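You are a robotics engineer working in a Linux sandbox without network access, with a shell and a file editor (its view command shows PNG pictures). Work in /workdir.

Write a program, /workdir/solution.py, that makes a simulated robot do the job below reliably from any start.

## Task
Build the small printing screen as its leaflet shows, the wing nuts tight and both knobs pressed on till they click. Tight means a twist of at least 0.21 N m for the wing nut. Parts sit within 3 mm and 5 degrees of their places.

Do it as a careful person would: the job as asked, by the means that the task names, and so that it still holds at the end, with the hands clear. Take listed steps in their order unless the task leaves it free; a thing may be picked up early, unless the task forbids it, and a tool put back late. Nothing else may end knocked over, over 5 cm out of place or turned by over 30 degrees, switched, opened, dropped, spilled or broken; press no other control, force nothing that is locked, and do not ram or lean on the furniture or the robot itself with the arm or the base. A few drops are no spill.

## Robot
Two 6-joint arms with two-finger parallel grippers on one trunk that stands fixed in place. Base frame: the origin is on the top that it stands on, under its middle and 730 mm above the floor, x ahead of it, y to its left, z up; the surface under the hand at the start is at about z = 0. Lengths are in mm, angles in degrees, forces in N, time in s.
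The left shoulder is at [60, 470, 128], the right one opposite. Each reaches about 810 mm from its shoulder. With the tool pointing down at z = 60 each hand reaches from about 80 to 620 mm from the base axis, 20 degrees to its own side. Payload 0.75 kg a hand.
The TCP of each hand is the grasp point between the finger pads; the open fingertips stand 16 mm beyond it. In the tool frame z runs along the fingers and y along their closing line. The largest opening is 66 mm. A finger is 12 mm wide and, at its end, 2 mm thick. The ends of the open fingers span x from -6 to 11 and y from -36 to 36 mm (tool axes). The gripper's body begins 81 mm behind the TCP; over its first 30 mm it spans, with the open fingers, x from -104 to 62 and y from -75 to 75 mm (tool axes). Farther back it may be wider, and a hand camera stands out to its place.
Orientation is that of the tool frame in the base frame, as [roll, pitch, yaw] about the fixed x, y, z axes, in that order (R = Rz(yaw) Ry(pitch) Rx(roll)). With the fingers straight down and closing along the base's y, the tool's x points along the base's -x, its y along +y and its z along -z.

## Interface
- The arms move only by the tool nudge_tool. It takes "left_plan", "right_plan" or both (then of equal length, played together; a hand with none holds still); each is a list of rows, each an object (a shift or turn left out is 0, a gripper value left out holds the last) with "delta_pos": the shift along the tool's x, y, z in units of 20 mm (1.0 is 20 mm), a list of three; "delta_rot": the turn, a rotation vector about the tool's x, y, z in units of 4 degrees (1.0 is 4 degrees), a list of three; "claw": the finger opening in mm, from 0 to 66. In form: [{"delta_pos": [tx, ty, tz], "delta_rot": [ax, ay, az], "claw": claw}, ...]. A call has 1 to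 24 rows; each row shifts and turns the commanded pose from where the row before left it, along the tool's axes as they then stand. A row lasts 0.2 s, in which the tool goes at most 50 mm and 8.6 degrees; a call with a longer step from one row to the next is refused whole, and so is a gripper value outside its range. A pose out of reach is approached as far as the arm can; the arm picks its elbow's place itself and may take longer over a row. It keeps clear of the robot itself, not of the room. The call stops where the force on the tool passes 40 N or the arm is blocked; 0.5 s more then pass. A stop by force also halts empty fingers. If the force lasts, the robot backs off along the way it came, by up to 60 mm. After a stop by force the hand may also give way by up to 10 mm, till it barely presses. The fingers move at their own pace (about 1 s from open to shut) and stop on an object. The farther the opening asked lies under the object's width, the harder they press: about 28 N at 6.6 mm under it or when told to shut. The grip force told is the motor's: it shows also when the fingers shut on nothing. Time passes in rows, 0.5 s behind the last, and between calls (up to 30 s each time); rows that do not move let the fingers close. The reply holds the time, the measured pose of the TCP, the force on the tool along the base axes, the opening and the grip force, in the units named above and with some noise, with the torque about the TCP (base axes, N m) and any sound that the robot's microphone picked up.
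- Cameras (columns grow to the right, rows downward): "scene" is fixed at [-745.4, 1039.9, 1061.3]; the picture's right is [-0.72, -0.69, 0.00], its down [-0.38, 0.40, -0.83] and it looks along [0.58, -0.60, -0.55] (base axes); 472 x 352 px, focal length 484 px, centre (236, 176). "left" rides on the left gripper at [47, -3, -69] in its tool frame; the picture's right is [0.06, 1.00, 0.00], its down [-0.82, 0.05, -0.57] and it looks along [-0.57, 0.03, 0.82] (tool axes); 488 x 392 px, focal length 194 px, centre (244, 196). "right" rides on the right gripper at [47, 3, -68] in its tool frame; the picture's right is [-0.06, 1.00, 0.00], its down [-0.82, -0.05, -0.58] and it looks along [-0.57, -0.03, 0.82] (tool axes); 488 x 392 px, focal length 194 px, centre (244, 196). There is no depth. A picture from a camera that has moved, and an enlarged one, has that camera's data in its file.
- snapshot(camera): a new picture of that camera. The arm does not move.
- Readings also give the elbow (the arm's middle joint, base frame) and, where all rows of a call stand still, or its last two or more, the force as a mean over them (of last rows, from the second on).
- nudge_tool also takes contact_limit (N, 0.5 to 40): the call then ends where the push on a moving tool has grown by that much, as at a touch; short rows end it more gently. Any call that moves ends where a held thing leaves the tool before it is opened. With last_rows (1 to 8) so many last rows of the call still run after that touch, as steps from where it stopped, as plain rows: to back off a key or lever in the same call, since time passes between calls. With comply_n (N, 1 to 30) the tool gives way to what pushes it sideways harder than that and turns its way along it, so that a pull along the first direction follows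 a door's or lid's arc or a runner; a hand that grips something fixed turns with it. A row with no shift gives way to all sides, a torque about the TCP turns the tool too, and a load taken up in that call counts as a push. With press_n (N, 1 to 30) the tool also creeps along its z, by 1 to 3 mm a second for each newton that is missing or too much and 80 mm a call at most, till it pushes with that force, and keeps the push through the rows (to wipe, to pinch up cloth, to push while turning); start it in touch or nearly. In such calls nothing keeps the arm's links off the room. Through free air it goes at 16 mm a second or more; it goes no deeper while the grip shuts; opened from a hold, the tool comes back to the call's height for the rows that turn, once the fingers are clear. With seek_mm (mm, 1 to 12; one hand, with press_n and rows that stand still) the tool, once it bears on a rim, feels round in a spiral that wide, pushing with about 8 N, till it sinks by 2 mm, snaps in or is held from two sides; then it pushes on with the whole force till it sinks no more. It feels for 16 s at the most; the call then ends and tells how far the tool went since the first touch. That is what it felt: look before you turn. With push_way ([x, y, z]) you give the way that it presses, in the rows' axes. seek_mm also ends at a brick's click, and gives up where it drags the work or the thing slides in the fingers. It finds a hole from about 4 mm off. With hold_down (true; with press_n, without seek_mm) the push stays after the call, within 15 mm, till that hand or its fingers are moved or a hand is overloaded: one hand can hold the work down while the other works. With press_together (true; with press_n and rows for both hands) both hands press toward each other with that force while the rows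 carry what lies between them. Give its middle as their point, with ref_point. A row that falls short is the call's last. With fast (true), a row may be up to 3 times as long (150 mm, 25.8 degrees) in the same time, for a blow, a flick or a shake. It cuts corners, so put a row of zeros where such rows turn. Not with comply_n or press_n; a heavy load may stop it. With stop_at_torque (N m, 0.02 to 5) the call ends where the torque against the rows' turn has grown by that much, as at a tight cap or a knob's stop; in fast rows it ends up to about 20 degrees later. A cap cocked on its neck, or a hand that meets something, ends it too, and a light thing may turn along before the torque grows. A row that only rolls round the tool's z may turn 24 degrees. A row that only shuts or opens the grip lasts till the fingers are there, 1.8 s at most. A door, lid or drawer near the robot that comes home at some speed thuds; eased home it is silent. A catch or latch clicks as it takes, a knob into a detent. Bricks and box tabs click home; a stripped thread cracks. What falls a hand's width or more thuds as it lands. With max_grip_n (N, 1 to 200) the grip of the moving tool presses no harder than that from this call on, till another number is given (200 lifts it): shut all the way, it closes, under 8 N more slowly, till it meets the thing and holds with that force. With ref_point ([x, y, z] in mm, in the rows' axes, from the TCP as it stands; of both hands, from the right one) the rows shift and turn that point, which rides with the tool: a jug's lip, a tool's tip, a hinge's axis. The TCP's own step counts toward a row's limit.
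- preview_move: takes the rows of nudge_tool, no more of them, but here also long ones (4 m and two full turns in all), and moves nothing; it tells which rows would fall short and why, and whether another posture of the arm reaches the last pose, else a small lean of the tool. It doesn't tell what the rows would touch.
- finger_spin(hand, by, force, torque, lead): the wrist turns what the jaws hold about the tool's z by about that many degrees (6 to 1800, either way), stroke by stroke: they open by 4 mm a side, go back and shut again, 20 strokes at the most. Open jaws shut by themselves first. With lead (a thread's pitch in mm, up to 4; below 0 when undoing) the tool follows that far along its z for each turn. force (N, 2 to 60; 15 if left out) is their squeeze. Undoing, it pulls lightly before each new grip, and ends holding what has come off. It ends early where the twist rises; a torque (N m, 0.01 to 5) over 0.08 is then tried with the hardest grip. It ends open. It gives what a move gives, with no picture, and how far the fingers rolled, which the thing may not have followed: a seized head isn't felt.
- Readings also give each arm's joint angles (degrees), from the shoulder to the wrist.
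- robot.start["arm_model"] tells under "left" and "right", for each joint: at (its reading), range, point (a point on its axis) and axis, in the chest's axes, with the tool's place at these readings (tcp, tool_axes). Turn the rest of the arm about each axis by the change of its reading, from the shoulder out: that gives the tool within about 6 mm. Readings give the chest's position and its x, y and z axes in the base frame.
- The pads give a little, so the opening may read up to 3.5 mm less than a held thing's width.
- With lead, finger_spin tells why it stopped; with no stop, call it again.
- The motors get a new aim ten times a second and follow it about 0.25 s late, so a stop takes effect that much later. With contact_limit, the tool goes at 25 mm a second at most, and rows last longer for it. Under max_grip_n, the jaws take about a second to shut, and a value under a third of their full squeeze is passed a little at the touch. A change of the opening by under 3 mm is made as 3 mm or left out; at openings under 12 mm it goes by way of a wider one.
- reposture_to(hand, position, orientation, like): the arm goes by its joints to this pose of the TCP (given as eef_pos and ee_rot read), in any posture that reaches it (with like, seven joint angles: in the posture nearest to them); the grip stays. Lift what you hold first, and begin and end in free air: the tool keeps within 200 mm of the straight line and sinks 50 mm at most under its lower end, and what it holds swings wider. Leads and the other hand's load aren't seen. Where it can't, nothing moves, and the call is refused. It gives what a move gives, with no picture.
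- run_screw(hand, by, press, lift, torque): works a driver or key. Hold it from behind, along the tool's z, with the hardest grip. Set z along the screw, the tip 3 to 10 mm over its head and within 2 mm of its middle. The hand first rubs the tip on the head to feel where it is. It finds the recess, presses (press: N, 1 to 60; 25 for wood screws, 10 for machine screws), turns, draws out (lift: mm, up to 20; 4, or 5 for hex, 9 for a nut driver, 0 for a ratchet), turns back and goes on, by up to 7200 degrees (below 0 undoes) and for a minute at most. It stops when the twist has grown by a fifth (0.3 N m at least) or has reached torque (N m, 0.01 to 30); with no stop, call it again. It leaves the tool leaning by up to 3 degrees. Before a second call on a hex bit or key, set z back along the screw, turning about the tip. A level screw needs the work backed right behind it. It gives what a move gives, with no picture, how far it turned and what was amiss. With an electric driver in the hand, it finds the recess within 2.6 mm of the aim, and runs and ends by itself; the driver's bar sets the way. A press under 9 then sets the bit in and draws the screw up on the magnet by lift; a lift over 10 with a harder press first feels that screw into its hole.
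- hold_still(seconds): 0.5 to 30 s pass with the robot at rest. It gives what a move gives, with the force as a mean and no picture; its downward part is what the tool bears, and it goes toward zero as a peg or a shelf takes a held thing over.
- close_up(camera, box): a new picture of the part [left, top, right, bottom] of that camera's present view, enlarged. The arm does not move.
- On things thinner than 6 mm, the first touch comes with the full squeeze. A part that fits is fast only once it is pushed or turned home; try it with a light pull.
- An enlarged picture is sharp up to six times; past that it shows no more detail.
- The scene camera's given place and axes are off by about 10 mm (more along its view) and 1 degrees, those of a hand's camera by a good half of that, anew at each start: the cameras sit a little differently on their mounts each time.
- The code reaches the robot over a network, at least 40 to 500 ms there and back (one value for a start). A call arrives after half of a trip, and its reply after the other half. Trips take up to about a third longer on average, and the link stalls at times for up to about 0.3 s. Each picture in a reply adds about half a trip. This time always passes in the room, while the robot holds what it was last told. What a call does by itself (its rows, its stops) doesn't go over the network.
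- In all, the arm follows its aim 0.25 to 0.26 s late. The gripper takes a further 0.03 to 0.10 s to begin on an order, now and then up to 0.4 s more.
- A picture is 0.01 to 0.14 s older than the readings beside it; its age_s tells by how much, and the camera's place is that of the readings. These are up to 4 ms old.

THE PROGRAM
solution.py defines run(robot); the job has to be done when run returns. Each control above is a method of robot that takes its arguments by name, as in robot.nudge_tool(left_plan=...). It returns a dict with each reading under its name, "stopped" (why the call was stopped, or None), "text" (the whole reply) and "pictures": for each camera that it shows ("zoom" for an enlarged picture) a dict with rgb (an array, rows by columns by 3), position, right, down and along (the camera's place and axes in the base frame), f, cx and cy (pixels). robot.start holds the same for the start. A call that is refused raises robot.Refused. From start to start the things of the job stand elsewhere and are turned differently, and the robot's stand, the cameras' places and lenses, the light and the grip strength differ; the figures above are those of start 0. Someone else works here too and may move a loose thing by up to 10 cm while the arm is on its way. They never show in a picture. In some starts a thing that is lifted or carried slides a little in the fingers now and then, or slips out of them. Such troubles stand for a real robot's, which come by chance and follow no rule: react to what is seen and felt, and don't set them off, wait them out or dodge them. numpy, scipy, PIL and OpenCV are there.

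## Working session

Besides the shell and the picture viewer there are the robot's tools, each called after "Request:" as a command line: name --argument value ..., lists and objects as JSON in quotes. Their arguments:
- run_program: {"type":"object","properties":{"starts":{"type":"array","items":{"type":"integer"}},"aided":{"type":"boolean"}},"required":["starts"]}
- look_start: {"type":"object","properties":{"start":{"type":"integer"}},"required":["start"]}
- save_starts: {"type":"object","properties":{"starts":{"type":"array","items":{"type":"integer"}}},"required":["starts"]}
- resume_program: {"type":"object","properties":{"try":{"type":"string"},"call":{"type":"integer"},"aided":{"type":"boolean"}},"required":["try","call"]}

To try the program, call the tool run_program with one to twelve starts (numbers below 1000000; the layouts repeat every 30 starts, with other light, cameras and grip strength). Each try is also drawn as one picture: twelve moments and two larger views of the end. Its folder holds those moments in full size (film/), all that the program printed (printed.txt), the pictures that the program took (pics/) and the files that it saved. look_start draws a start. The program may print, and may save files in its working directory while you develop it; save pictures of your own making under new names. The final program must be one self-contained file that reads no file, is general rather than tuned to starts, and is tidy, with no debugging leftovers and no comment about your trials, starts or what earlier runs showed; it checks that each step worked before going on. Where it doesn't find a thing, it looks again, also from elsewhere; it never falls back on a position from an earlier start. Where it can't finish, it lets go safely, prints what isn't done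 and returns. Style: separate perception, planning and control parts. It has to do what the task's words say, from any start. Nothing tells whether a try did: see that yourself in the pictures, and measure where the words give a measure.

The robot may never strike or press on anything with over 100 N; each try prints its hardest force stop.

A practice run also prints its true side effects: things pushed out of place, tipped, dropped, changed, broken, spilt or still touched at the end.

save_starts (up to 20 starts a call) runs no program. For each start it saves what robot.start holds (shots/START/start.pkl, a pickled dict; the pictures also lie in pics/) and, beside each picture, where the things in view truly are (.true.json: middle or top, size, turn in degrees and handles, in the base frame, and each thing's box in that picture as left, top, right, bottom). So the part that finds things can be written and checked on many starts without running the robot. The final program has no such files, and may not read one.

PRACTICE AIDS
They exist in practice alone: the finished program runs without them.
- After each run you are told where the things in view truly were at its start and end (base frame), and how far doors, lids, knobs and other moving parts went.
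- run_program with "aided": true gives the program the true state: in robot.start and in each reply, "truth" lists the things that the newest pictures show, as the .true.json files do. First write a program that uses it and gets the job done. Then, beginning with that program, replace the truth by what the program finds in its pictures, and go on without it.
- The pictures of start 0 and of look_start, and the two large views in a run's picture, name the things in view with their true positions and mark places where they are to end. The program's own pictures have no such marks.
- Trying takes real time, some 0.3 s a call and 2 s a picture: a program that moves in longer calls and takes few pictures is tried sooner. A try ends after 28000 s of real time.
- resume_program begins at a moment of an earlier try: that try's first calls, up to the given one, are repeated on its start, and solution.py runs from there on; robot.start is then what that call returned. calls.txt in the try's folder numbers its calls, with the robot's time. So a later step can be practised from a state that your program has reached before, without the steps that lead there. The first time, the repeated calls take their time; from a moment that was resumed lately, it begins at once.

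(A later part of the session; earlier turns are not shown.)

Request:
resume_program --try "053_start9" --call 613

```text
start 9: the program ran to its end; ended at 1388 s after 568 calls; force stops 0; side effects: none; picture: runs/054_start9/film.png
truly, at the start (base frame, mm): stencil panel middle [362.0, -45.0, 15.0], turned -79.0 degrees; long frame bar middle [340.0, 152.0, 10.0], turned 6.0 degrees; short frame bar middle [431.0, -241.0, 16.0], turned 2.0 degrees; long frame bar middle [368.0, 231.0, 10.0], turned -176.0 degrees; short frame bar middle [361.0, -385.0, 16.0], turned -39.0 degrees; washer middle [280.0, 377.0, 18.0], turned -77.0 degrees; washer middle [293.0, 318.0, 18.0], turned -77.0 degrees; washer middle [348.0, 393.0, 18.0], turned -77.0 degrees; washer middle [362.0, 334.0, 18.0], turned -77.0 degrees; lifting knob middle [266.0, -522.0, 15.0], turned -128.0 degrees; lifting knob middle [624.0, -437.0, 15.0], turned -138.0 degrees; wing nut middle [172.0, -363.0, 7.0], turned 146.0 degrees; wing nut middle [155.0, -310.0, 7.0], turned -114.0 degrees; wing nut middle [541.0, -307.0, 7.0], turned 65.0 degrees; screen leaflet middle [664.0, -22.0, 133.0], turned -91.0 degrees; washer rest middle [321.0, 355.0, 9.0], turned -77.0 degrees
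truly, at the end (base frame, mm): stencil panel middle [368.0, -63.0, 15.0], turned -78.0 degrees; long frame bar middle [284.0, -81.0, 12.0], turned -78.0 degrees; short frame bar middle [393.0, -177.0, 18.0], turned 12.0 degrees; long frame bar middle [453.0, -44.0, 12.0], turned -78.0 degrees; short frame bar middle [340.0, 252.0, 16.0], turned 1.0 degrees; washer middle [280.0, 377.0, 18.0], turned -77.0 degrees; washer middle [293.0, 318.0, 18.0], turned -77.0 degrees; washer middle [348.0, 393.0, 18.0], turned -77.0 degrees; washer middle [362.0, 334.0, 18.0], turned -77.0 degrees; lifting knob middle [266.0, -522.0, 15.0], turned -128.0 degrees; lifting knob middle [624.0, -437.0, 15.0], turned -138.0 degrees; wing nut middle [496.0, -532.0, 7.0], turned 74.0 degrees; wing nut middle [172.0, -363.0, 7.0], turned 146.0 degrees; wing nut middle [155.0, -310.0, 7.0], turned -114.0 degrees; wing nut middle [541.0, -307.0, 7.0], turned 65.0 degrees; glue can nozzle middle [450.0, 518.0, 147.0], slid to -0.0 (shut 0.0, open 3.0)
truly, parts that move: glue can nozzle slides from 0 (shut) to 3 (open) mm: -0 at the start, -0 to -0 on the way, -0 at the end
Trying again: no short bar is in sight and within reach.
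Trying again: the hand rests on something.
Trying again: the fingers did not close on a short bar.
Trying again: a short bar does not sit right.
Trying again: the fingers did not close on a short bar.
Trying again: no short bar is in sight and within reach.
Trying again: no short bar is in sight and within reach.
Not done: 1 of the short bars.
Not done: 4 of the washers.
Not done: 4 of the wing nuts.
Not done: 2 of the knobs.
```

```bash
cd /workdir && dev/n.sh 053_start13 370 600 200 | grep -v spots | head -40; python3 dev/ks.py 053_start13 376 510 ''
```

```text
370 slid [5.1 -2 -0.5 -0.2 0 -0.1]
371 ends 0.94 [0.4 -0.2] [-1.1 -1.6]
376 panel 0.88 166 [-1 -0.4 0.6 -0.2 -0.4 -0.1]
376 check short bar 0.89 284 [-0.2 -0.7 -0.2 0.1 0.2 -0.1]
376 sits True [-0.2 -0.7 -0.2 0.1 0.2 -0.1]
376 transfer right short bar [418.2 -144.1 18] tilt 0.99 -> 1 [492.6 32.5 3.5] 0.46 cost 21.67 leans 158.0 158.33
382 check short bar 0.92 294 [0.1 -0.4 -1 -0.5 -0.1 -0]
384 settled 1 0.63 [-0.2 0 0.1 0.2 -0.1 -0.3]
385 settled 0 0.41 [-0.2 0 0.1 0.2 -0.1 -0.3]
386 at grip [-0.4 -0 1.4 0.2 -0.3 -0]
387 gripped 26.9 33.4 [-0.1 -0.1 1.6 0.3 -0.6 -0.3]
389 hold 0.91 582 [1 -0.6 0.4 0.5 -0.2 -0.1]
397 panel 0.28 145 [2.1 1.1 0.4 0.3 0.1 -0.9]
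397 SETBACK the panel is not where it was
406 hold 0.91 577 [-0 0 -0 -0.1 0 0.1]
409 settled 1 0.35 [-0 -0.1 0.1 0.2 -0 -0.2]
410 put 1 [-1.3 -0.6 -0.4 -0.1 0.2 -0] tilt 0.89
488 panel again [0.68, 0.87, 0.87, 0.83, 0.78] [6 23.9 -1.3 0 0.3 -0.9]
488 strip 222.0 2 0.66 short bar [419 -144.9 0.6] 0.26
488 survey [384.1 74.5] 170.08 wall -580.0 short bar[419 -145 17] knob[152 -358 15] knob[638 -292 15] washer[222 468 18] washer[204 410 18] washer[272 388 18] wing nut[366 -236 9] washer[290 446 18] w
488 transfer right short bar [419 -145 16.6] tilt 0.26 -> 1 [498.4 54.6 2] 0.0 cost 35.74 leans 148.0 148.08
493 check short bar 0.88 300 [-1.1 -0.6 0.2 -0.3 -0.2 -0]
495 settled 1 0.3 [-0 0.1 -0.1 0 0.1 -0.2]
496 settled 0 0.36 [-0 0.1 -0.1 0 0.1 -0.2]
497 at grip [0.6 0.2 0.4 0.2 -0.3 -0]
498 gripped 26.9 33.4 [0.8 1.6 1.2 0.7 -0.4 0.1]
500 hold 0.89 584 [0.9 -0.8 0.3 0.9 0.2 -0.9]
508 panel 0.13 131 [1.4 -0.6 -0.7 -0 -0.2 1.4]
508 SETBACK the panel is not where it was
517 hold 0.89 569 [2.1 0.5 -1.8 -1.2 7.6 0.7]
520 settled 1 0.69 [-0 -0.1 -0.1 0 0.2 -0.1]
521 put 1 [-0.2 -0.6 -0.6 -0.2 0.2 0] tilt 0.58
560 view blocked a pose is out of reach
595 view blocked a pose is out of reach
595 panel again [0.85, 0.85, 0.78, None, 0.77] [10.1 52.3 -0.9 -0.2 -0.1 -0]
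595 strip 214.0 2 0.58 short bar [417.6 -146.7 1.1] 0.23
595 survey [394.2 126.8] 170.06 wall -582.0 short bar[418 -147 17] knob[152 -356 15] knob[634 -286 15] washer[202 406 18] washer[218 462 18] washer[290 442 18] washer[272 384 18] wing nut[184 16 9] wi
595 transfer right short bar [417.5 -146.6 17.1] tilt 0.23 -> None [250 -50 0] 0.0 cost 16.56 leans 180.0 179.77
9
```

View /workdir/pics/m.png

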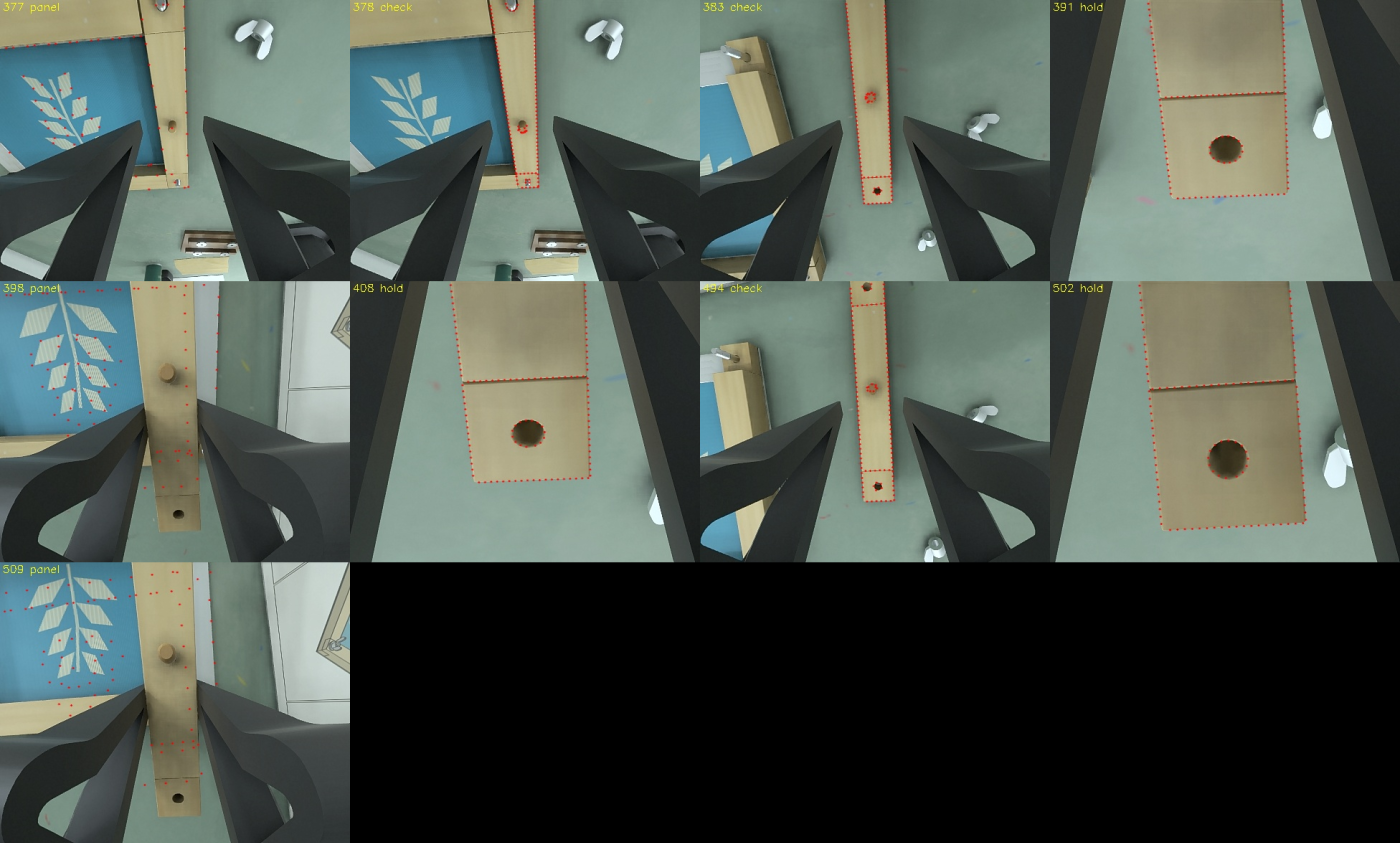

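```bash
cd /workdir && grep -E "^(39[0-9]|50[0-9]) " runs/053_start13/replies.txt | cut -c1-170; dev/n.sh 054_start9 0 99999 170 | grep -vE "spots|panel again" | head -75
```

```text
393 nudge r t=411.1 n=24  p=[443.8, -43.3, 90.5] F=[-7.0, -9.4, -2.4] M=[-0.03, -0.11, 0.16] gap=26.9 33.2 
395 nudge r t=415.1 n=17  p=[466.4, 10.1, 90.2] F=[-10.1, -10.1, -2.8] M=[0.03, -0.15, -0.04] gap=26.9 33.2 
396 repos r t=415.9 n=0 {'position': [469.87649989333676, 11.802917833514584, 102.199858122145], 'orientation': [176.3426156201277, -22.52852305005488, 83.0729450646033]}
397 nudge r t=417.7 n=6  p=[466.1, 11.6, 59.4] F=[1.7, 0.9, 2.4] M=[-0.16, 0.05, 0.03] gap=26.9 33.5 
399 nudge r t=419.9 n=6  p=[466.1, 11.6, 90.6] F=[-0.8, -0.2, -3.7] M=[0.15, -0.06, -0.01] gap=26.9 32.7 
500 nudge r t=532.2 n=10  p=[390.3, -137.4, 90.4] F=[-0.2, -0.3, -4.4] M=[0.09, -0.05, 0.09] gap=26.9 33.3 
504 nudge r t=538.4 n=24  p=[432.9, -35.1, 89.0] F=[-5.8, -8.4, -0.7] M=[-0.12, 0.06, 0.08] gap=26.9 33.0 
506 nudge r t=542.6 n=18  p=[470.6, 31.8, 89.7] F=[-7.4, -6.4, -0.5] M=[-0.17, 0.02, 0.06] gap=26.9 33.1 
507 repos r t=543.3 n=0 {'position': [474.7738946606618, 34.38780813937289, 102.91079155171889], 'orientation': [176.07375344267484, -32.961055392401015, 81.6350370440552
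508 nudge r t=545.1 n=6  p=[471.5, 32.3, 57.8] F=[1.5, 1.4, 2.8] M=[-0.15, 0.08, 0.06] gap=26.9 32.6 
 SETBACK no short bar is in sight and within reach
646 view blocked a pose is out of reach
681 view blocked a pose is out of reach
681 strip 122.0 [0.69, 0.69, 0.33, 0.48, 0.48] 0.69 short bar [342.6 47.8 25.6] 80.22
681 survey [364.9 -58] -77.61 wall -634.0 short bar[339 63 28] knob[264 -530 15] knob[634 -438 15] washer[294 318 18] washer[366 332 18] washer[352 388 18] washer[282 372
686 transfer left short bar [339.2 63.2 28.3] tilt 80.22 -> None [392.1 242.3 6.8] 30.0 cost 25.61 leans 180.0 129.78
689 check short bar 0.98 291 [0.2 -0.1 -0.4 0.6 0.3 0]
691 settled 1 0.57 [-0.1 0.3 -0.5 -0 0.5 0.1]
694 SETBACK the hand rests on something
771 strip 206.0 [0.45, 0.69] 0.69 short bar [330 118.5 13.7] 89.69
771 survey [367.5 -58.8] -77.76 wall -634.0 short bar[333 103 14] knob[264 -534 15] knob[634 -440 15] washer[364 332 18] washer[282 376 18] washer[296 316 18] washer[352 
776 transfer left short bar [333.3 102.8 13.8] tilt 89.69 -> None [355.7 240.2 9.8] 45.0 cost 36.91 leans 180.0 135.31
780 check short bar 0.96 298 [0.6 -0 0.1 0.2 -0.1 0]
782 settled 1 0.49 [-0.2 0.1 0 0.2 -0 -0.2]
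783 settled 0 0.8 [-0.2 0.1 0 0.2 -0 -0.2]
784 at grip [0.6 1.5 -0.1 -0.1 0.3 -0.1]
785 gripped 31.6 23.1 [0.5 1.5 -0.1 -0.1 0.2 -0.1]
785 SETBACK the fingers did not close on a short bar
859 strip 210.0 [0.39, 0.43, 0.32, 0.35, 0.28, 0.29, 0.39, 0.32] 0.43 short bar [332.8 104.8 0.9] 0.3
859 survey [365.7 -58.4] -77.84 wall -634.0 short bar[333 105 17] knob[264 -534 15] knob[634 -442 15] washer[296 318 18] washer[282 376 18] washer[350 390 18] washer[366 
862 transfer left short bar [332.8 104.7 16.9] tilt 0.3 -> 1 [341.3 55 2] 0.0 cost 5.45 leans 180.0 179.7
866 check short bar 0.67 303 [13.3 5.2 14.6 -0.2 -0 -0.1]
868 settled 1 0.52 [-0.1 -0.2 0.1 -0 -0.1 -0.1]
869 settled 0 0.58 [-0.1 -0.2 0.1 -0 -0.1 -0.1]
870 at grip [0.5 0.5 -1 -0.1 0.1 -0.1]
871 gripped 23.4 24.5 [0.9 -0.6 -2.4 -0.3 -0 -0.1]
873 hold 0.43 418 [11 -0.1 39.9 -0.1 -0.8 -0.5]
884 panel 0.88 112 [0.4 -0.8 0.1 0.6 0.2 0]
884 hold 0.48 546 [-14.8 0.3 -1.5 0.1 1 0.2]
884 pins 2 0.8 250 [-0.3 0.1 -1.9 -0 0.1 0.1]
892 settled 2 0.63 [-0.1 0.1 -0.3 -0 0.3 -0.2]
893 offset [0 0 0] landed [0.3 -2.7 -0.1]
893 hold 0.55 531 [-15.6 0.2 0.9 0.1 -0.6 0.1]
893 on pins [-9.1 -8] 1.68
896 slid [-0.1 0.1 -1 0.5 0.2 -0.1]
897 ends 0.69 [1.8 3.8] [2.1 2.7]
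899 slid [-0.5 -0.3 1.4 -0.1 0.1 -0.1]
901 slid [-1.2 0.5 -0.3 0.1 0.2 0.1]
902 slid [-0.5 -0.5 -0.2 0.3 0.3 0.1]
903 ends 0.64 [-1.4 -1] [1.8 2.7]
907 panel 0.61 161 [-1.4 1.6 2.5 0 0.6 0.2]
907 check short bar 0.68 293 [-7.1 -1.1 -4.3 0.2 -0.4 -0]
907 sits False [-7.1 -1.1 -4.3 0.2 -0.4 -0]
907 SETBACK a short bar does not sit right
944 view blocked a pose is out of reach
979 view blocked a pose is out of reach
979 strip 122.0 [0.47, 0.36, 0.3, 0.33, 0.48] 0.48 short bar [337.3 49 25] 83.69
979 survey [365.7 -59.5] -77.88 wall -634.0 short bar[334 65 27] knob[264 -530 15] knob[634 -438 15] washer[366 330 18] washer[282 374 18] washer[352 388 18] washer[294 3
984 transfer left short bar [333.9 64.5 26.8] tilt 83.69 -> None [352.1 242.3 6.9] 30.0 cost 28.35 leans 180.0 126.31
988 check short bar 0.91 299 [-0.7 0.1 -0.5 -1.9 0.1 -0.1]
990 settled 1 0.71 [-0.1 0.1 -0.2 -0 0.3 -0.1]
995 settled 4 1.09 [-0 0.2 -0.1 0 0.1 -0]
996 at grip [-1.2 -1.3 -0.8 0.3 0 -0.1]
997 gripped 31.5 23.3 [-1.2 -1.3 -0.8 0.3 0 -0.1]
997 SETBACK the fingers did not close on a short bar
1073 strip 208.0 [0.41, 0.36, 0.45, 0.4, 0.45, 0.39, 0.45, 0.44] 0.45 long bar [365.7 76.7 12.5] 1.07
1073 survey [369.9 -66.6] -77.69 wall -634.0 long bar[366 77 22] knob[264 -534 15] knob[634 -440 15] washer[364 332 18] washer[282 376 18] washer[296 316 18] washer[352 3
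1078 transfer left long bar [365.6 76.9 22.5] tilt 1.07 -> None [390 250 0] 0.0 cost 3.0 leans 180.0 178.93
1081 check long bar 0.67 291 [30.5 5.9 -0.2 0.3 -0.9 -0.1]
1083 settled 1 0.38 [-0.1 -0 0.1 0 -0.1 -0]
1084 settled 0 0.71 [-0.1 -0 0.1 0 -0.1 -0]
1085 at grip [1 0.9 -1 0.2 0.1 0.1]
1086 gripped 27.0 24.3 [1.1 1 -0.4 0.2 0 0.1]
1088 hold 0.46 404 [11.2 0 0.5 0.3 1.2 0.3]
1095 hold 0.38 408 [2.9 0.3 0.6 -0.2 -0.3 -0.1]
1098 settled 1 0.5 [-0.1 0.2 -0.1 0.2 0.3 0.1]
1099 put 1 [-0.9 1 -3.7 0.5 0.5 -0.2] tilt 0.7
1103 SETBACK no short bar is in sight and within reach
1177 strip 214.0 [0.51, 0.42, 0.51, 0.48, 0.47, 0.49, 0.41, 0.5] 0.51 long bar [311.8 249.1 9.7] 1.06
1177 survey [368.4 -66] -77.75 wall -632.0 long bar[312 249 20] knob[264 -534 15] knob[634 -442 15] washer[296 318 18] washer[282 376 18] washer[350 390 18] washer[366 33
1177 SETBACK no short bar is in sight and within reach
```

```bash
cd /workdir && cat src/f_paths.py src/g_grips.py
```

```text
# ======================================================================================
# Planning: reach and ways
# ======================================================================================

TIP = np.array([(0.0, 0.0, FINGERTIP)])
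SURVEY_VIEWS = ((8, 290, 0, -14), (8, 390, 0, 0), (8, 480, 0, 12), (33, 480, 0, 12), (60, 480, 0, 12), (66, 390, 0, 0),
                (37, 390, 0, 0), (37, 290, 0, -14), (66, 290, 0, -14), (55, 330, 140, 0), (25, 330, 150, 0))
OUTER_VIEWS = ((-14, 300, 0, -14), (-14, 470, 0, 12), (-32, 400, 0, 0), (-42, 290, 0, -14))


def eased(count):
    """Shares of a way, one for each row, with shorter steps at both ends."""
    steps = np.r_[0.5, np.ones(count - 1), 0.35, 0.15] if count > 1 else np.array([0.6, 0.3, 0.1])
    return np.cumsum(steps) / steps.sum()


def swing_path(side, q0, q1, step=40.0):
    """Joint angles on a way by the joints, raised where the fingertips would dip under both ends."""
    probe = [forward(side, q) for q in np.linspace(q0, q1, 9)]
    moves = np.abs([pose_error(b, a) for a, b in zip(probe, probe[1:])])
    count = 8 * max(np.linalg.norm(moves[:, :3], axis=1).max() / step, np.linalg.norm(moves[:, 3:], axis=1).max() / 7.3)
    path = []
    for t in eased(int(count) + 1):
        q = q0 + t * (q1 - q0)
        T = forward(side, q)
        dip = probe[0][2, 3] + t * (probe[-1][2, 3] - probe[0][2, 3]) - T[2, 3]
        q[1] -= np.degrees(max(dip, 0) / max(radius_of(side, T[:3, 3]), 150))
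        path.append(q)
    return path


def from_feet(X):
    """How far the points stay from the cores of the arms' feet."""
    beyond = np.c_[X[:, 0] - 92, np.abs(np.abs(X[:, 1]) - 470) - 24, X[:, 2] - 56]
    return float(np.linalg.norm(np.maximum(beyond, 0), axis=1).min())


class Room:
    """What hands and arms must keep off: the table, the robot's trunk and feet, the leaflet and the side wall."""

    HAND = np.array([(x, y, z) for x in (-104, 62) for y in (-75, 75) for z in (-81, -112)]
                    + [(95, y, z) for y in (-25, 25) for z in (-80, -125)], float)

    def __init__(self):
        self.wall = -575.0
        self.leaflet = (-220.0, 280.0, 550.0)
        self.clutter = np.zeros(GRID.shape[:2], bool)
        self.joint_offsets = {side: np.zeros(6) for side in SHOULDER}

    def take_limits(self, fixed, seen):
        """Reads the places of the wall, the leaflet and other people's things from the map; what is unseen is walled off."""
        x, y = GRID[:, 0, 0], GRID[0, :, 1]
        self.clutter = grown(fixed & (y > 300), 10)
        walled = (fixed[(x > 250) & (x < 550)].mean(0) > 0.5) & (y < -500)
        self.wall = y[walled].max() + 4 if walled.any() else y[seen[(x > 250) & (x < 550)].mean(0) > 0.5].min()
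        labels = cv2.connectedComponents(opened(fixed, 20).astype(np.uint8))[1]
        ahead = labels[x > 560][:, np.abs(y) < 300]
        if ahead.any():
            X = GRID[labels == np.bincount(ahead[ahead > 0]).argmax()]
            foot = X[X[:, 0] < X[:, 0].min() + 70]
            self.leaflet = (foot[:, 1].min(), foot[:, 1].max(), X[:, 0].min())

    def on_table(self, p):
        """Whether a point lies on the part of the table that the arms work on."""
        return p[0] > 40 and self.wall + 8 < p[1] < 560 and 112 < min(radius_of(side, p) for side in SHOULDER) < 720

    def over_clutter(self, X):
        return bool(self.clutter[cells_of(X[X[:, 2] < 165])].any())

    def clearance(self, side, q, load=TIP):
        """How far the arm and its load (points in the tool's frame) stay from all that."""
        T, points, _ = chain(side, q)
        hand, load = apply(T, self.HAND), apply(T, load)
        shoulder_back = SHOULDER[side] + rot_z(q[0]) @ rot_y(q[1]) @ (-25, 0, 320)

        def from_trunk(X):
            return np.hypot(X[:, 0] + 94, np.maximum(np.abs(X[:, 1]) - 183, 0)).min() - 94
        X = np.vstack([hand, load, points[3] + (40, 0, 0)])
        right, left, front = self.leaflet
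        leaflet = np.max([X[:, 1] - left - 10, right - 10 - X[:, 1], front + 0.5 * X[:, 2] - X[:, 0], X[:, 2] - 290], axis=0)
        return min(hand[:, 2].min() - 4, leaflet.min(),
                   from_trunk(np.linspace(points[2], points[3], 12)) - 126,
                   from_trunk(apply(T, [(-60, 0, -173), (18, 0, -119)])) - 90,
                   hand[:, 1].min() - self.wall - 8, points[3, 1] - self.wall - 60,
                   shoulder_back[1] - self.wall - 15, load[:, 1].min() - self.wall, from_trunk(load),
                   from_feet(load) - 76, from_feet(hand) - 38, from_feet(apply(T, [(0, 0, -150)])) - 130,
                   from_feet(apply(T, [(0, 0, -50)])) - 108, 5 * (64 + q[0] * JOINT_SIGN[side][0]))

    def posture(self, side, tool, margin=7.0):
        """The joint angles for a pose that the arm can take freely, else None."""
        q = solve_joints(side, tool)
        free = q is not None and within_limits(q - self.joint_offsets[side], margin) and self.clearance(side, q) > margin
        return q if free else None

    def reachable(self, side, tool, margin=7.0):
        return self.posture(side, tool, margin) is not None

    def route(self, side, q0, q1, load, step):
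        """Joint angles on the clearest of a few ways, straight by the joints or by a folded posture; else None."""
        folded = solve_joints(side, from_shoulder(side, 35, 340, 200))
        first, second = (np.r_[folded[:5], q[5]] for q in (q0, q1))
        offsets, ways = self.joint_offsets[side], []
        needed = min(0, *(self.clearance(side, q + offsets, load) for q in (q0, q1))) - 5
        for stops in ([q0, q1], [q0, first, second, q1]):
            path = [q for a, b in zip(stops, stops[1:]) for q in swing_path(side, a, b, step)]
            if min(self.clearance(side, q + offsets, load) for q in path) > needed:
                ways.append((sum(self.over_clutter(apply(forward(side, q + offsets), load)) for q in path), path))
                if ways[-1][0] == 0:
                    break
        return min(ways, key=lambda way: way[0])[1] if ways else None


def from_shoulder(side, azimuth, radius, z, turn=0.0, lean=0.0):
    """A tool pose by its bearing (toward the other arm) and distance from the shoulder."""
    azimuth *= -1 if side == "left" else 1
    p = SHOULDER[side] * (1, 1, 0) + rot_z(azimuth) @ (radius, 0, z)
    return tool_pose(p, azimuth + turn, lean)


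def survey_poses(side, views, vary):
    """Tool poses high over the table, each given by bearing, distance, turn and lean; `vary` moves them a little."""
    return [from_shoulder(side, azimuth + 4 * vary, radius, 220, (turn - 25 * vary) * JOINT_SIGN[side][0], lean)
            for azimuth, radius, turn, lean in views]


def bearing(side, p):
    return heading(np.asarray(p)[:2] - SHOULDER[side][:2])


def radius_of(side, p):
    return norm(np.asarray(p)[:2] - SHOULDER[side][:2])


def panel_views(room, side, centre, count=9):
    """Tool poses that show the panel from postures as unlike as may be."""
    options = []
    for turn, lean, bank, distance in itertools.product(range(-150, 151, 50), (-35, -15, 0, 20), (-22, 0, 22), (150, 230)):
        outward = bearing(side, centre)
        R = rot_z(outward) @ rot_y(lean) @ rot_x(bank) @ tool_pose((0, 0, 0), turn)[:3, :3]
        T = pose(R, centre - R @ (47 - 0.13 * (distance + 69), 0, distance))
        if T[2, 3] > 115 and room.reachable(side, T, 12) and apply(T, Room.HAND)[:, 2].min() > 150:
            options.append((solve_joints(side, T), T, distance))
    if not options:
        return []
    scale = np.array([10, 20, 25, 30, 25, 90])
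    chosen = [min(options, key=lambda o: abs(o[0][5]) + abs(o[0][3]) + abs(o[0][4] - 65) - o[2])]
    while len(chosen) < min(count, len(options)):
        chosen.append(max(options, key=lambda o: min(norm((o[0] - c[0]) / scale) for c in chosen)))
    tour = [chosen.pop(0)]
    while chosen:
        tour.append(chosen.pop(int(np.argmin([np.abs(c[0] - tour[-1][0]).sum() for c in chosen]))))
    return [T for _, T, _ in tour]
# ======================================================================================
# Planning: how to take a part
# ======================================================================================

CARRY_HEIGHT = 62.0
LEANS = (0, 12, -12, 22, -22, 32, -32, 40)
ALL_ROUND = range(0, 360, 30)
PAD_OUTLINE = np.array([(-15.6, 0, -24.7), (-1.2, 0, 15.3), (8.6, 0, 15.6), (16.2, 0, -24.4)])
HAND_SKIN = np.array([(x, y, z) for x in np.linspace(-104, 62, 8) for y in np.linspace(-75, 75, 7) for z in (-81, -112)]
                     + [(x, y, z) for x, z in ((65, -70), (88, -78)) for y in (-22, 0, 22)], float)


@functools.lru_cache(maxsize=64)
def finger_skin(opening):
    """Points on the fingers' inner and outer edges, the tips' first."""
    points = []
    for back in (0, 6, 12, 18, 26, 36, 50):
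        for x in (-1.2 - 0.36 * back, PAD_MIDDLE, 8.6 + 0.19 * back):
            points += [(x, way * (opening / 2 + y), FINGERTIP - back) for way in (1, -1) for y in (0, 1.6 + 0.47 * back)]
    return np.array(points)


def fingertips(opening):
    return finger_skin(opening)[:12]


def pinch(point, yaw, lean, low):
    """The tool's pose with its lowest corner at height `low` and the point midway across the pads."""
    outline = apply(tool_pose((0, 0, 0), 0, lean), PAD_OUTLINE)
    k = outline[:, 2].argmin()
    height = outline[k, 2] + max(point[2] - low, 2.0)
    across = [np.interp(height, edge[:, 2], edge[:, 0]) for edge in (outline[k:], outline[k::-1])]
    return tool_pose((point[0], point[1], low) - rot_z(yaw) @ (np.mean(across), 0, outline[k, 2]), yaw, lean)


def turned_about(point, R):
    return pose(R, point - R @ point)


class Grip:
    """A way to take a part: the part's pose in the tool's frame, its width there, and the opening before.

    A grip that is `only_to_shift` is not good enough for mounting, and in a `rough` one the part turns as
    the fingers shut. With `touch` the tips go down to the floor.
    """

    def __init__(self, held, width, cost, only_to_shift=False, touch=False, spare=12, rough=False):
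        self.held, self.width, self.opening, self.cost = held, width, width + spare, cost
        self.only_to_shift, self.touch, self.rough = only_to_shift, touch, rough

    def holds(self, gap):
        """Whether the shut fingers' gap is that of the part in this grip."""
        if self.only_to_shift:
            return 4 < gap < self.opening - 4
        return self.width - 7 < gap < self.width + 2.5

    def tool_for(self, T):
        return T @ inverse(self.held)


def squared(kind, held):
    """A part's pose in the tool's frame once the pads have centred it and, if it has flats, squared it up."""
    middle = apply(held, kind.middle)
    if kind in BARS:
        face = max((held[:3, 1], held[:3, 2]), key=lambda axis: abs(axis[1]))
        held = turned_about(middle, rot_of(np.degrees(np.cross(face * np.sign(face[1]), (0, 1, 0))))) @ held
    return shift(y=-middle[1]) @ held


def lean_cost(lean):
    """Leaning is worse where it lowers the camera, whose view then grazes the work."""
    return 0.7 * lean if lean > 0 else -0.3 * lean


def bar_grips(T, floor):
    width, grips = 28 if abs(T[2, 2]) > 0.7 else 20, []
    for flip, offset in itertools.product((0, 180), (0, 20, -20, 40, -40, 60, -60)):
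        point = apply(T, (offset, 0, 10))
        low = max(point[2] - 6.5, floor + 3.5)
        for lean in LEANS:
            tool = pinch(point, yaw_of(T) + flip, lean, low)
            grips.append(Grip(inverse(tool) @ T, width, lean_cost(lean) + 0.008 * offset ** 2, abs(offset) > 40))
        for bank in (-24, -14, 14, 24):
            tool = turned_about(point, rot_of(bank * T[:3, 0])) @ pinch(point, yaw_of(T) + flip, 0, low)
            tool = shift(z=low - 2 - apply(tool, fingertips(width + 15))[:, 2].min()) @ tool
            grips.append(Grip(inverse(tool) @ T, width + 3, 40 + abs(bank) + 0.008 * offset ** 2, True))
    return grips


def nut_grips(T, floor):
    """By the tips of its wings, or failing that by its boss; upright, also on the wrist's axis, to be turned."""
    tips, upright, grips = apply(T, WING_TIPS), tilt_of(T) < 20, []
    point = np.r_[tips.mean(0)[:2], tips[:, 2].min()]
    low = max(point[2] - (9.5 if upright else 6), floor - 0.5)
    for flip, lean in itertools.product((90, -90), LEANS):
        spins = upright and lean == 0
        tool = pinch(point, yaw_of(T) + flip, lean, low) @ shift(x=2.5 * spins)
        grips.append(Grip(inverse(tool) @ T, 33, 0.3 * abs(lean), not spins, low < floor))
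    for flip, lean in itertools.product((0, 180), LEANS):
        tool = pinch(apply(T, (0, 0, 4)), yaw_of(T) + flip, lean, floor + 2)
        grips.append(Grip(inverse(tool) @ T, 14 if abs(T[2, 2]) > 0.3 else 9, 40 + 0.3 * abs(lean), True, spare=22))
    return grips


def knob_grips(T, floor):
    """By its head. Its tilt shows only where the camera sees its foot, which it doesn't from straight above."""
    head, grips = apply(T, (0, 0, 23)), []
    yaws = ALL_ROUND if abs(T[2, 2]) > 0.8 else heading(T[:3, 2]) + np.array([0, 180])
    for yaw, lean in itertools.product(yaws, LEANS):
        tool = pinch(head, yaw, lean, max(head[2] - 9, floor + 2))
        grips.append(Grip(inverse(tool) @ T, 28, 0.6 * abs(lean), lean < -15))
    return grips


def washer_grips(T, floor, rest):
    """By its rim: across the rail that it lies on, or, where it is tilted, at the ends of its level diameter."""
    middle, both_ways = apply(T, WASHER.middle), np.array([0, 180])
    if tilt_of(T) > 14:
        yaws, low, touch = heading(T[:3, 2]) + both_ways, max(middle[2] - 5, floor), False
    elif floor == RAIL_TOP and T[2, 3] > RAIL_TOP - 4:
        yaws, low, touch = yaw_of(rest) + both_ways, T[2, 3] - 1.4, False
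    else:
        yaws, low, touch = ALL_ROUND, T[2, 3] - 0.5, True
    return [Grip(inverse(pinch(middle, yaw, lean, low)) @ T, 22, lean_cost(lean), touch=touch)
            for yaw, lean in itertools.product(yaws, LEANS)]


def rough_grips(part, floor):
    """From any side, for a small part that lies where it can't be taken squarely."""
    grips = []
    for yaw, lean in itertools.product(range(0, 360, 20), LEANS + (-42, 50, -52)):
        held = inverse(pinch(part.middle, yaw, lean, floor + 2)) @ part.pose
        width = 2 * np.abs(apply(held, part.kind.model.a)[:, 1]).max() + 6 * (part.kind is KNOB)
        grips.append(Grip(held, round(width), 80 + 0.3 * abs(lean), True, spare=9, rough=True))
    return grips


def grips_of(part, floor, rest=None):
    """All the square ways to take a part as it rests now."""
    if part.kind is WASHER:
        return washer_grips(part.pose, floor, rest)
    return {NUT: nut_grips, KNOB: knob_grips}.get(part.kind, bar_grips)(part.pose, floor)


def strain(room, side, tool, rise=CARRY_HEIGHT):
    """How awkward it is to come down to a pose from `rise` above it; infinite where that can't be done."""
    q = room.posture(side, tool, 3)
    if q is None or not room.reachable(side, shift(z=rise) @ tool, 3):
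        return np.inf
    return 0.2 * max(60 - q[2], 0) + 0.03 * abs(q[5]) + 0.03 * abs(q[3]) + 0.08 * max(32 - q[4], 0) ** 2


def crowding(room, tool, opening, blocks):
    """A cost for fingers or hand that come near other things; infinite where they would touch."""
    hand, fingers = apply(tool, HAND_SKIN), apply(tool, finger_skin(opening))
    gap = min(gap_to_blocks(fingers, blocks), gap_to_blocks(hand[hand[:, 2] < 70], blocks) - 3, from_feet(fingers) - 79)
    return np.inf if gap < 1 else 2.0 * max(7 - gap, 0) + 25 * room.over_clutter(hand)


def viewing_pose(room, side, p, height):
    """The cost and the tool's pose for the easiest look down on a point with the hand's camera."""
    options = []
    for turn, lean in itertools.product((0, 45, -45, 90, -90, 135, -135, 180), (0, 15, -15, 30, 42)):
        tool = tool_pose(p, bearing(side, p) + turn, lean)
        tool = tool @ shift(-12, 0, (height - p[2]) / tool[2, 2])
        options.append((strain(room, side, tool, 15) + 0.3 * abs(lean) + 0.02 * abs(turn), tool))
    return min(options, key=lambda option: option[0])
```

```bash
cd /workdir/dev && cat > t23.py <<'E'
from rp import *
S=sol
import sys
run=sys.argv[1]; n=int(sys.argv[2]); job=job_at(run,n); C=calls(run)
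for m in range(n,int(sys.argv[3])):
    name,kw,r=C[m]
    side='right'
    if side+'_finger_gap' in r:
        arm=job.hands[side].arm; arm.take(r); T=arm.tool
        print(m,name,len(kw.get('right_plan',[])),'q',arm.q.round(),'tool',T[:3,3].round(),'z-axis',T[:3,2].round(2),'x',T[:3,0].round(2), np.array(r['right_contact_force']).round())
E
python3 t23.py 053_start13 386 400;  python3 t23.py 053_start13 497 510; grep -n "CARRY_HEIGHT" ../src/*.py
```

```text
386 nudge_tool 2 q [ 53.  26.  98. -27.  49. -99.] tool [ 393. -138.   18.] z-axis [ 0.36 -0.09 -0.93] x [ 0.91 -0.2   0.37] [-3. -4.  1.]
387 nudge_tool 2 q [  53.   26.   98.  -27.   49. -100.] tool [ 393. -138.   17.] z-axis [ 0.36 -0.09 -0.93] x [ 0.91 -0.2   0.37] [-2. -3.  1.]
389 nudge_tool 10 q [  53.   20.   93.  -24.   60. -106.] tool [ 392. -139.   91.] z-axis [ 0.35 -0.09 -0.93] x [ 0.91 -0.2   0.36] [ 0. -0. -5.]
393 nudge_tool 24 q [49. 37. 62. -3. 66. 43.] tool [441. -45.  91.] z-axis [ 0.18  0.15 -0.97] x [-0.98 -0.08 -0.19] [-7. -9. -2.]
395 nudge_tool 17 q [ 47.  48.  43.  10.  70. 142.] tool [463.   9.  92.] z-axis [ 0.07  0.35 -0.93] x [0.14 0.92 0.36] [-10. -10.  -3.]
396 reposture_to 0 q [ 47.  49.  43.  10.  70. 142.] tool [464.   9.  92.] z-axis [ 0.07  0.35 -0.93] x [0.14 0.92 0.36] [ -9. -10.  -2.]
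397 nudge_tool 6 q [ 47.  49.  47.  11.  65. 141.] tool [463.  11.  61.] z-axis [ 0.07  0.35 -0.93] x [0.14 0.92 0.36] [2. 1. 2.]
399 nudge_tool 6 q [ 47.  49.  41.  10.  71. 142.] tool [463.  10.  92.] z-axis [ 0.07  0.34 -0.94] x [0.14 0.93 0.35] [-1. -0. -4.]
497 nudge_tool 2 q [ 57.  26. 103. -43.  47. -84.] tool [ 391. -140.   18.] z-axis [ 0.51 -0.12 -0.85] x [ 0.83 -0.19  0.53] [-2. -2.  1.]
498 nudge_tool 2 q [ 57.  26. 102. -43.  48. -84.] tool [ 391. -141.   17.] z-axis [ 0.51 -0.13 -0.85] x [ 0.83 -0.18  0.53] [-2. -5.  1.]
500 nudge_tool 10 q [ 58.  19.  98. -37.  57. -94.] tool [ 389. -141.   91.] z-axis [ 0.51 -0.13 -0.85] x [ 0.83 -0.18  0.52] [-0. -0. -4.]
504 nudge_tool 24 q [51. 33. 70. -5. 57. 43.] tool [431. -37.  89.] z-axis [ 0.24  0.21 -0.95] x [-0.96 -0.11 -0.27] [-6. -8. -1.]
506 nudge_tool 18 q [ 46.  46.  51.  18.  57. 139.] tool [468.  31.  91.] z-axis [ 0.11  0.51 -0.86] x [0.16 0.84 0.52] [-7. -6. -0.]
507 reposture_to 0 q [ 46.  46.  51.  18.  57. 139.] tool [468.  31.  91.] z-axis [ 0.11  0.51 -0.85] x [0.16 0.84 0.52] [-7. -6.  0.]
508 nudge_tool 6 q [ 46.  48.  54.  19.  52. 137.] tool [469.  32.  59.] z-axis [ 0.11  0.51 -0.85] x [0.16 0.84 0.52] [2. 1. 3.]
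../src/g_grips.py:5:CARRY_HEIGHT = 62.0
../src/g_grips.py:145:def strain(room, side, tool, rise=CARRY_HEIGHT):
../src/i_skills.py:48:    def raised(self, tool, height=CARRY_HEIGHT):
../src/i_skills.py:53:    def rise(self, height=CARRY_HEIGHT):
```

```bash
cd /workdir && python3 dev/ks.py 054_start9 600 1200 ''
```

```text
17
```

View /workdir/pics/m.png

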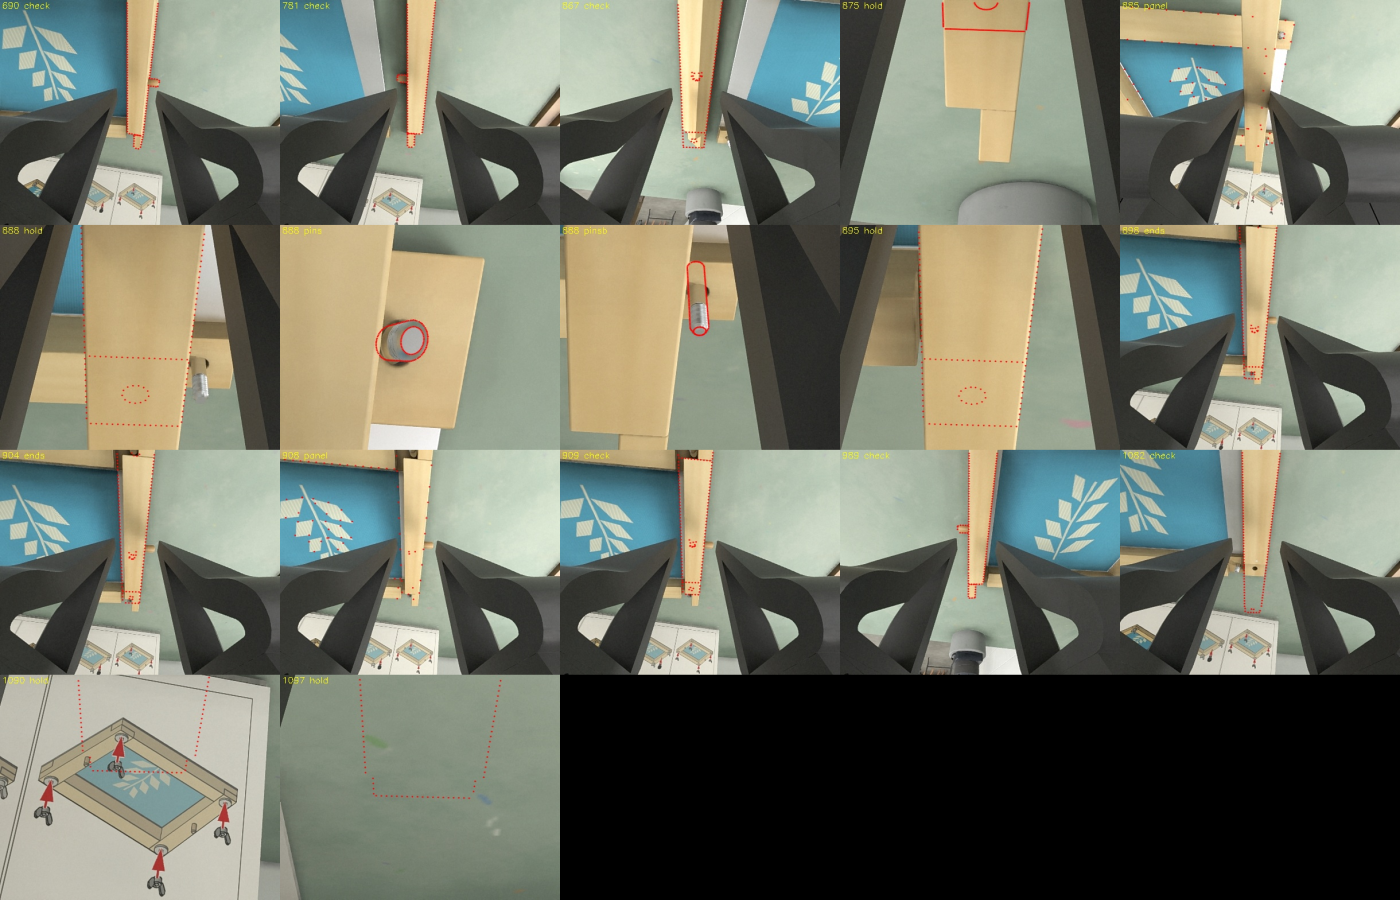

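```bash
cd /workdir && cat > dev/st5.py <<'E'
import sys,glob,re,collections as C
import numpy as np
Q=C.defaultdict(list)
for pre in sys.argv[1:]:
  for f in sorted(glob.glob(f'/workdir/runs/{pre}*/replies.txt')):
    kind=None
    for l in open(f):
        if not l.startswith('#'): continue
        w=l.split()
        if w[1]=='transfer': kind=w[3]
        if w[1]=='hold': Q['hold',kind].append(float(w[2]))
        if w[1]=='check': Q['check',w[2]].append(float(w[4] if w[2] in('long','short','wing') else w[3]))
        if w[1]=='ends': Q['ends',kind].append(float(w[2]))
for k,v in sorted(Q.items()): print(k,len(v),np.sort(v)[:12].round(2),np.percentile(v,[5,20,50]).round(2))
E
python3 dev/st5.py 047 051 052 053; python3 dev/st.py 04 05 | grep -E "'(long|short)'"
```

```text
('check', 'knob') 76 [0.26 0.31 0.56 0.64 0.65 0.71 0.79 0.82 0.82 0.85 0.86 0.87] [0.65 0.89 0.92]
('check', 'long') 155 [0.27 0.27 0.29 0.3  0.3  0.84 0.85 0.86 0.92 0.93 0.93 0.94] [0.9  0.96 0.97]
('check', 'short') 126 [0.01 0.01 0.16 0.43 0.45 0.48 0.59 0.6  0.81 0.82 0.82 0.82] [0.59 0.86 0.88]
('check', 'washer') 204 [0.   0.28 0.28 0.32 0.52 0.54 0.56 0.57 0.62 0.63 0.63 0.66] [0.63 0.77 0.87]
('check', 'wing') 1191 [0.   0.02 0.19 0.2  0.34 0.38 0.5  0.51 0.6  0.6  0.7  0.71] [0.8  0.84 0.88]
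('ends', 'long') 57 [0.18 0.25 0.48 0.66 0.86 0.87 0.89 0.89 0.91 0.92 0.93 0.94] [0.62 0.94 0.96]
('ends', 'short') 71 [0.13 0.2  0.41 0.43 0.5  0.64 0.68 0.68 0.73 0.74 0.76 0.81] [0.46 0.83 0.87]
('hold', 'knob') 176 [0.74 0.74 0.79 0.8  0.8  0.81 0.82 0.83 0.83 0.83 0.83 0.83] [0.83 0.86 0.9 ]
('hold', 'long') 277 [0.8  0.8  0.8  0.81 0.81 0.81 0.81 0.81 0.84 0.85 0.85 0.85] [0.86 0.9  0.94]
('hold', 'short') 239 [0.51 0.6  0.61 0.62 0.72 0.79 0.79 0.79 0.81 0.81 0.81 0.81] [0.81 0.85 0.87]
('hold', 'washer') 267 [0.6  0.62 0.62 0.66 0.67 0.68 0.69 0.7  0.7  0.7  0.71 0.71] [0.72 0.82 0.9 ]
('hold', 'wing') 355 [0.21 0.41 0.43 0.51 0.57 0.6  0.6  0.61 0.62 0.62 0.64 0.64] [0.67 0.78 0.85]
9 ('short', 'no short bar is in sight and within reach')
8 ('short', 'stopped in row  (right hand): the force on the tool passed i')
8 ('short', 'a short bar is not where it was')
6 ('long', 'stopped in row  (left hand): the held thing left the tool; t')
6 ('long', 'a long bar is not where it was')
5 ('long', 'a long bar did not go on')
5 ('short', 'the hand rests on something')
3 ('short', 'a short bar did not go on')
3 ('short', 'stopped in row  (right hand): the held thing left the tool; ')
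3 ('long', 'a long bar does not sit right')
3 ('long', 'no long bar is in sight and within reach')
3 ('short', 'a short bar does not sit right')
2 ('short', 'the panel is not where it was')
2 ('short', 'the fingers did not close on a short bar')
2 ('long', 'no short bar is in sight and within reach')
1 ('short', 'a part slipped out of the fingers')
1 ('short', 'a pose is out of reach')
```

```bash
cd /workdir && cat > /tmp/e3.py <<'E'
import sys; sys.path.insert(0,'/workdir/dev')
from ed import *
sub('b_parts.py','''STUD_TOP - PANEL_TOP - 10, [rot_x(90), rot_x(-90)], 45)''','''STUD_TOP - PANEL_TOP - 10,
                 [rot_x(roll) for roll in (90, -90, 133, -133, 180)], 45)''')
method('f_paths.py','swing_path','''
def swing_path(side, q0, q1, load, step):
    """Joint angles on a way by the joints, raised where the load would dip under its height at both ends."""
    def lowest(q):
        return min(apply(forward(side, q), load), key=lambda point: point[2])
    probe = [forward(side, q) for q in np.linspace(q0, q1, 9)]
    moves = np.abs([pose_error(b, a) for a, b in zip(probe, probe[1:])])
    count = 8 * max(np.linalg.norm(moves[:, :3], axis=1).max() / step, np.linalg.norm(moves[:, 3:], axis=1).max() / 7.3)
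    path, heights = [], (lowest(q0)[2], lowest(q1)[2])
    for t in eased(int(count) + 1):
        q = q0 + t * (q1 - q0)
        for _ in range(2):
            point = lowest(q)
            q[1] -= np.degrees(max(np.interp(t, (0, 1), heights) - point[2], 0) / max(radius_of(side, point), 150))
        path.append(q)
    return path
''')
sub('f_paths.py','swing_path(side, a, b, step)','swing_path(side, a, b, load, step)')
method('g_grips.py','bar_grips','''
def bar_grips(T, floor):
    """By two opposite faces; a bar that is propped on its peg takes a hand banked to match."""
    face, width = (T[:3, 1], 28) if abs(T[2, 2]) > 0.8 else (T[:3, 2], 20)
    slant, grips = np.degrees(np.arctan(face[2] / (face @ unit(np.cross(UP, T[:3, 0]))))), []
    leans, banks = (LEANS, (-24, -14, 14, 24)) if abs(slant) < 22 else ((), (slant, 0.75 * slant, 0.5 * slant))
    for flip, offset in itertools.product((0, 180), (0, 20, -20, 40, -40, 60, -60)):
        point = apply(T, (offset, 0, 10))
        low = max(point[2] - 6.5, floor + 3.5)
        for lean in leans:
            tool = pinch(point, yaw_of(T) + flip, lean, low)
            grips.append(Grip(inverse(tool) @ T, width, lean_cost(lean) + 0.008 * offset ** 2, abs(offset) > 40))
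        for bank in banks:
            askew = abs(bank - slant)
            tool = turned_about(point, rot_of(bank * T[:3, 0])) @ pinch(point, yaw_of(T) + flip, 0, low)
            tool = shift(z=low - 2 - apply(tool, fingertips(width + 15))[:, 2].min()) @ tool
            grips.append(Grip(inverse(tool) @ T, width + 3 + 3 * (askew > 15), 40 + askew + 0.008 * offset ** 2, True))
    return grips
''')
sub('g_plan.py','''blocks = [block for block in scene.blocks([part]) if block[3] > floor + 1]
        for grip in rough''','''blocks = [block for block in scene.blocks([part]) + part.blocks()[1:] if block[3] > floor + 1]
        for grip in rough''')
method('e_stock.py','refit','''
def refit_bar(picture, kind, T, blockers):
    """A bar's pose near this one; where that fits badly, it may lie farther aside or on another of its faces."""
    across, fits = unit(np.cross(UP, T[:3, 0])), []
    floor = kind.model.lowest(T)
    rolled = [flat_pose(*apply(T, (0, 0, 10))[:2], yaw_of(T), floor) @ stance for stance in kind.stances]
    for poses, sideways, enough in (([T], [0], 0.78), (rolled, [0, -7, 7], 0.6), ([T], [-12, 12, -24, 24], 0)):
        starts = [shift(*y * across) @ start @ shift(x=x) for start in poses for x in (0, -7, 7, -18, 18) for y in sideways]
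        fits.append(best_fit([picture], kind.model, starts, (1, 1, 6, 6, 6, 2), (7, 5, 3, 2, 1.2), blockers))
        if max(fit.quality for fit in fits) > enough:
            break
    return max(fits, key=lambda fit: fit.quality + 0.06 * (fit is fits[0]))


def refit(picture, kind, T, blockers):
    """A part's pose in a picture, given about where it is."""
    if kind in BARS:
        return refit_bar(picture, kind, T, blockers)
    fit = fit_model([picture], kind.model, T, (1, 1, 10, 5, 5, 2), (5, 3, 2, 1.5, 0.8, 0.4), None, blockers)
    if fit.quality < 0.7:
        starts = [turned_about(apply(T, kind.middle), rot_z(yaw)) @ T for yaw in yaws_of(kind, T)]
        again = located(picture, kind.model, starts, 10, 1, blockers)
        fit = again if again.quality > fit.quality + 0.03 else fit
    return fit
''')
sub('e_stock.py','def bar_from_strip(pictures, T, length, on_frame):','def bar_from_strip(pictures, T, length, kinds, on_frame):')
sub('e_stock.py','''        for kind in BARS:
            spare''','''        for kind in kinds:
            spare''')
method('e_stock.py','loose_bars','''
def loose_bars(pictures, table, known, frame):
    """The bars on the table; where some are missing, also those that lie up on the frame."""
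    known = known | cells_of_parts(frame, 10)
    kinds = [kind for kind in BARS if sum(bar.kind is kind for bar in frame) < 2]
    bars = list(filter(None, (bar_from_strip(pictures, *strip, kinds, False) for strip in table.strips(known))))
    if len(frame) + len(bars) < 4:
        nothing = np.zeros_like(known)
        strips = TableMap(pictures, nothing, nothing, FRAME_TOP + 12).strips(known | cells_of_parts(bars, 14))
        bars += filter(None, (bar_from_strip(pictures, *strip, kinds, True) for strip in strips))
    return bars
''')
sub('i_skills.py','''class Missed(Exception):
    """A step did not turn out as planned; the parts must be looked for again."""
''','''class Missed(Exception):
    """A step did not turn out as planned; the parts must be looked for again."""


class Turned(Missed):
    """A part is there, but lies in a way that calls for another grip."""
''')
sub('i_skills.py','''        if abs(pose_error(part.pose, before)[5]) > 20 and kind not in (WASHER, KNOB):
            raise Missed(f"a {kind.name} has been turned")
''','''        if norm(pose_error(part.pose, before)[3:]) > 20 and kind not in (WASHER, KNOB):
            raise Turned(f"a {kind.name} has been turned")
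''')
sub('i_skills.py','''        if fit.quality > 0.35:
            self.held = fit.pose
        return fit.quality > 0.35
''','''        found = fit.quality > (0.56 if self.part.kind in BARS else 0.35)
        self.held = fit.pose if found else self.held
        return found
''')
sub('j_job.py','''        except (Missed, Blocked):
            self.learn_from_failure(transfer, origin, lifted)
            raise
''','''        except Turned:
            return
        except (Missed, Blocked):
            self.learn_from_failure(transfer, origin, lifted)
            raise
''')
E
python3 /tmp/e3.py && python3 dev/build.py lib && cd dev && for k in 1 2 3 4 5; do ( python3 sv.py 054_start9 $k ) 2>&1 | grep -E "strip|real|Error|line" | cut -c1-250; done
```

```text
strip 206.0 [0.69] 0.6945048819853251 short bar [329.99 118.49  13.7 ] 89.68856688562539
strip 210.0 [0.75] 0.75365775914305 short bar [331.07 114.35  23.76] 133.31578857004342
strip 122.0 [0.47, 0.36, 0.3, 0.33, 0.48] 0.47659194398646276 short bar [337.31  49.01  25.01] 83.69002612012484
strip 208.0 [0.7] 0.6963083505612403 short bar [336.2   70.33  32.3 ] 179.5495665560687
strip 214.0 [0.77] 0.7701633444788549 short bar [341.77 249.33  31.97] 179.72144442882143
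```

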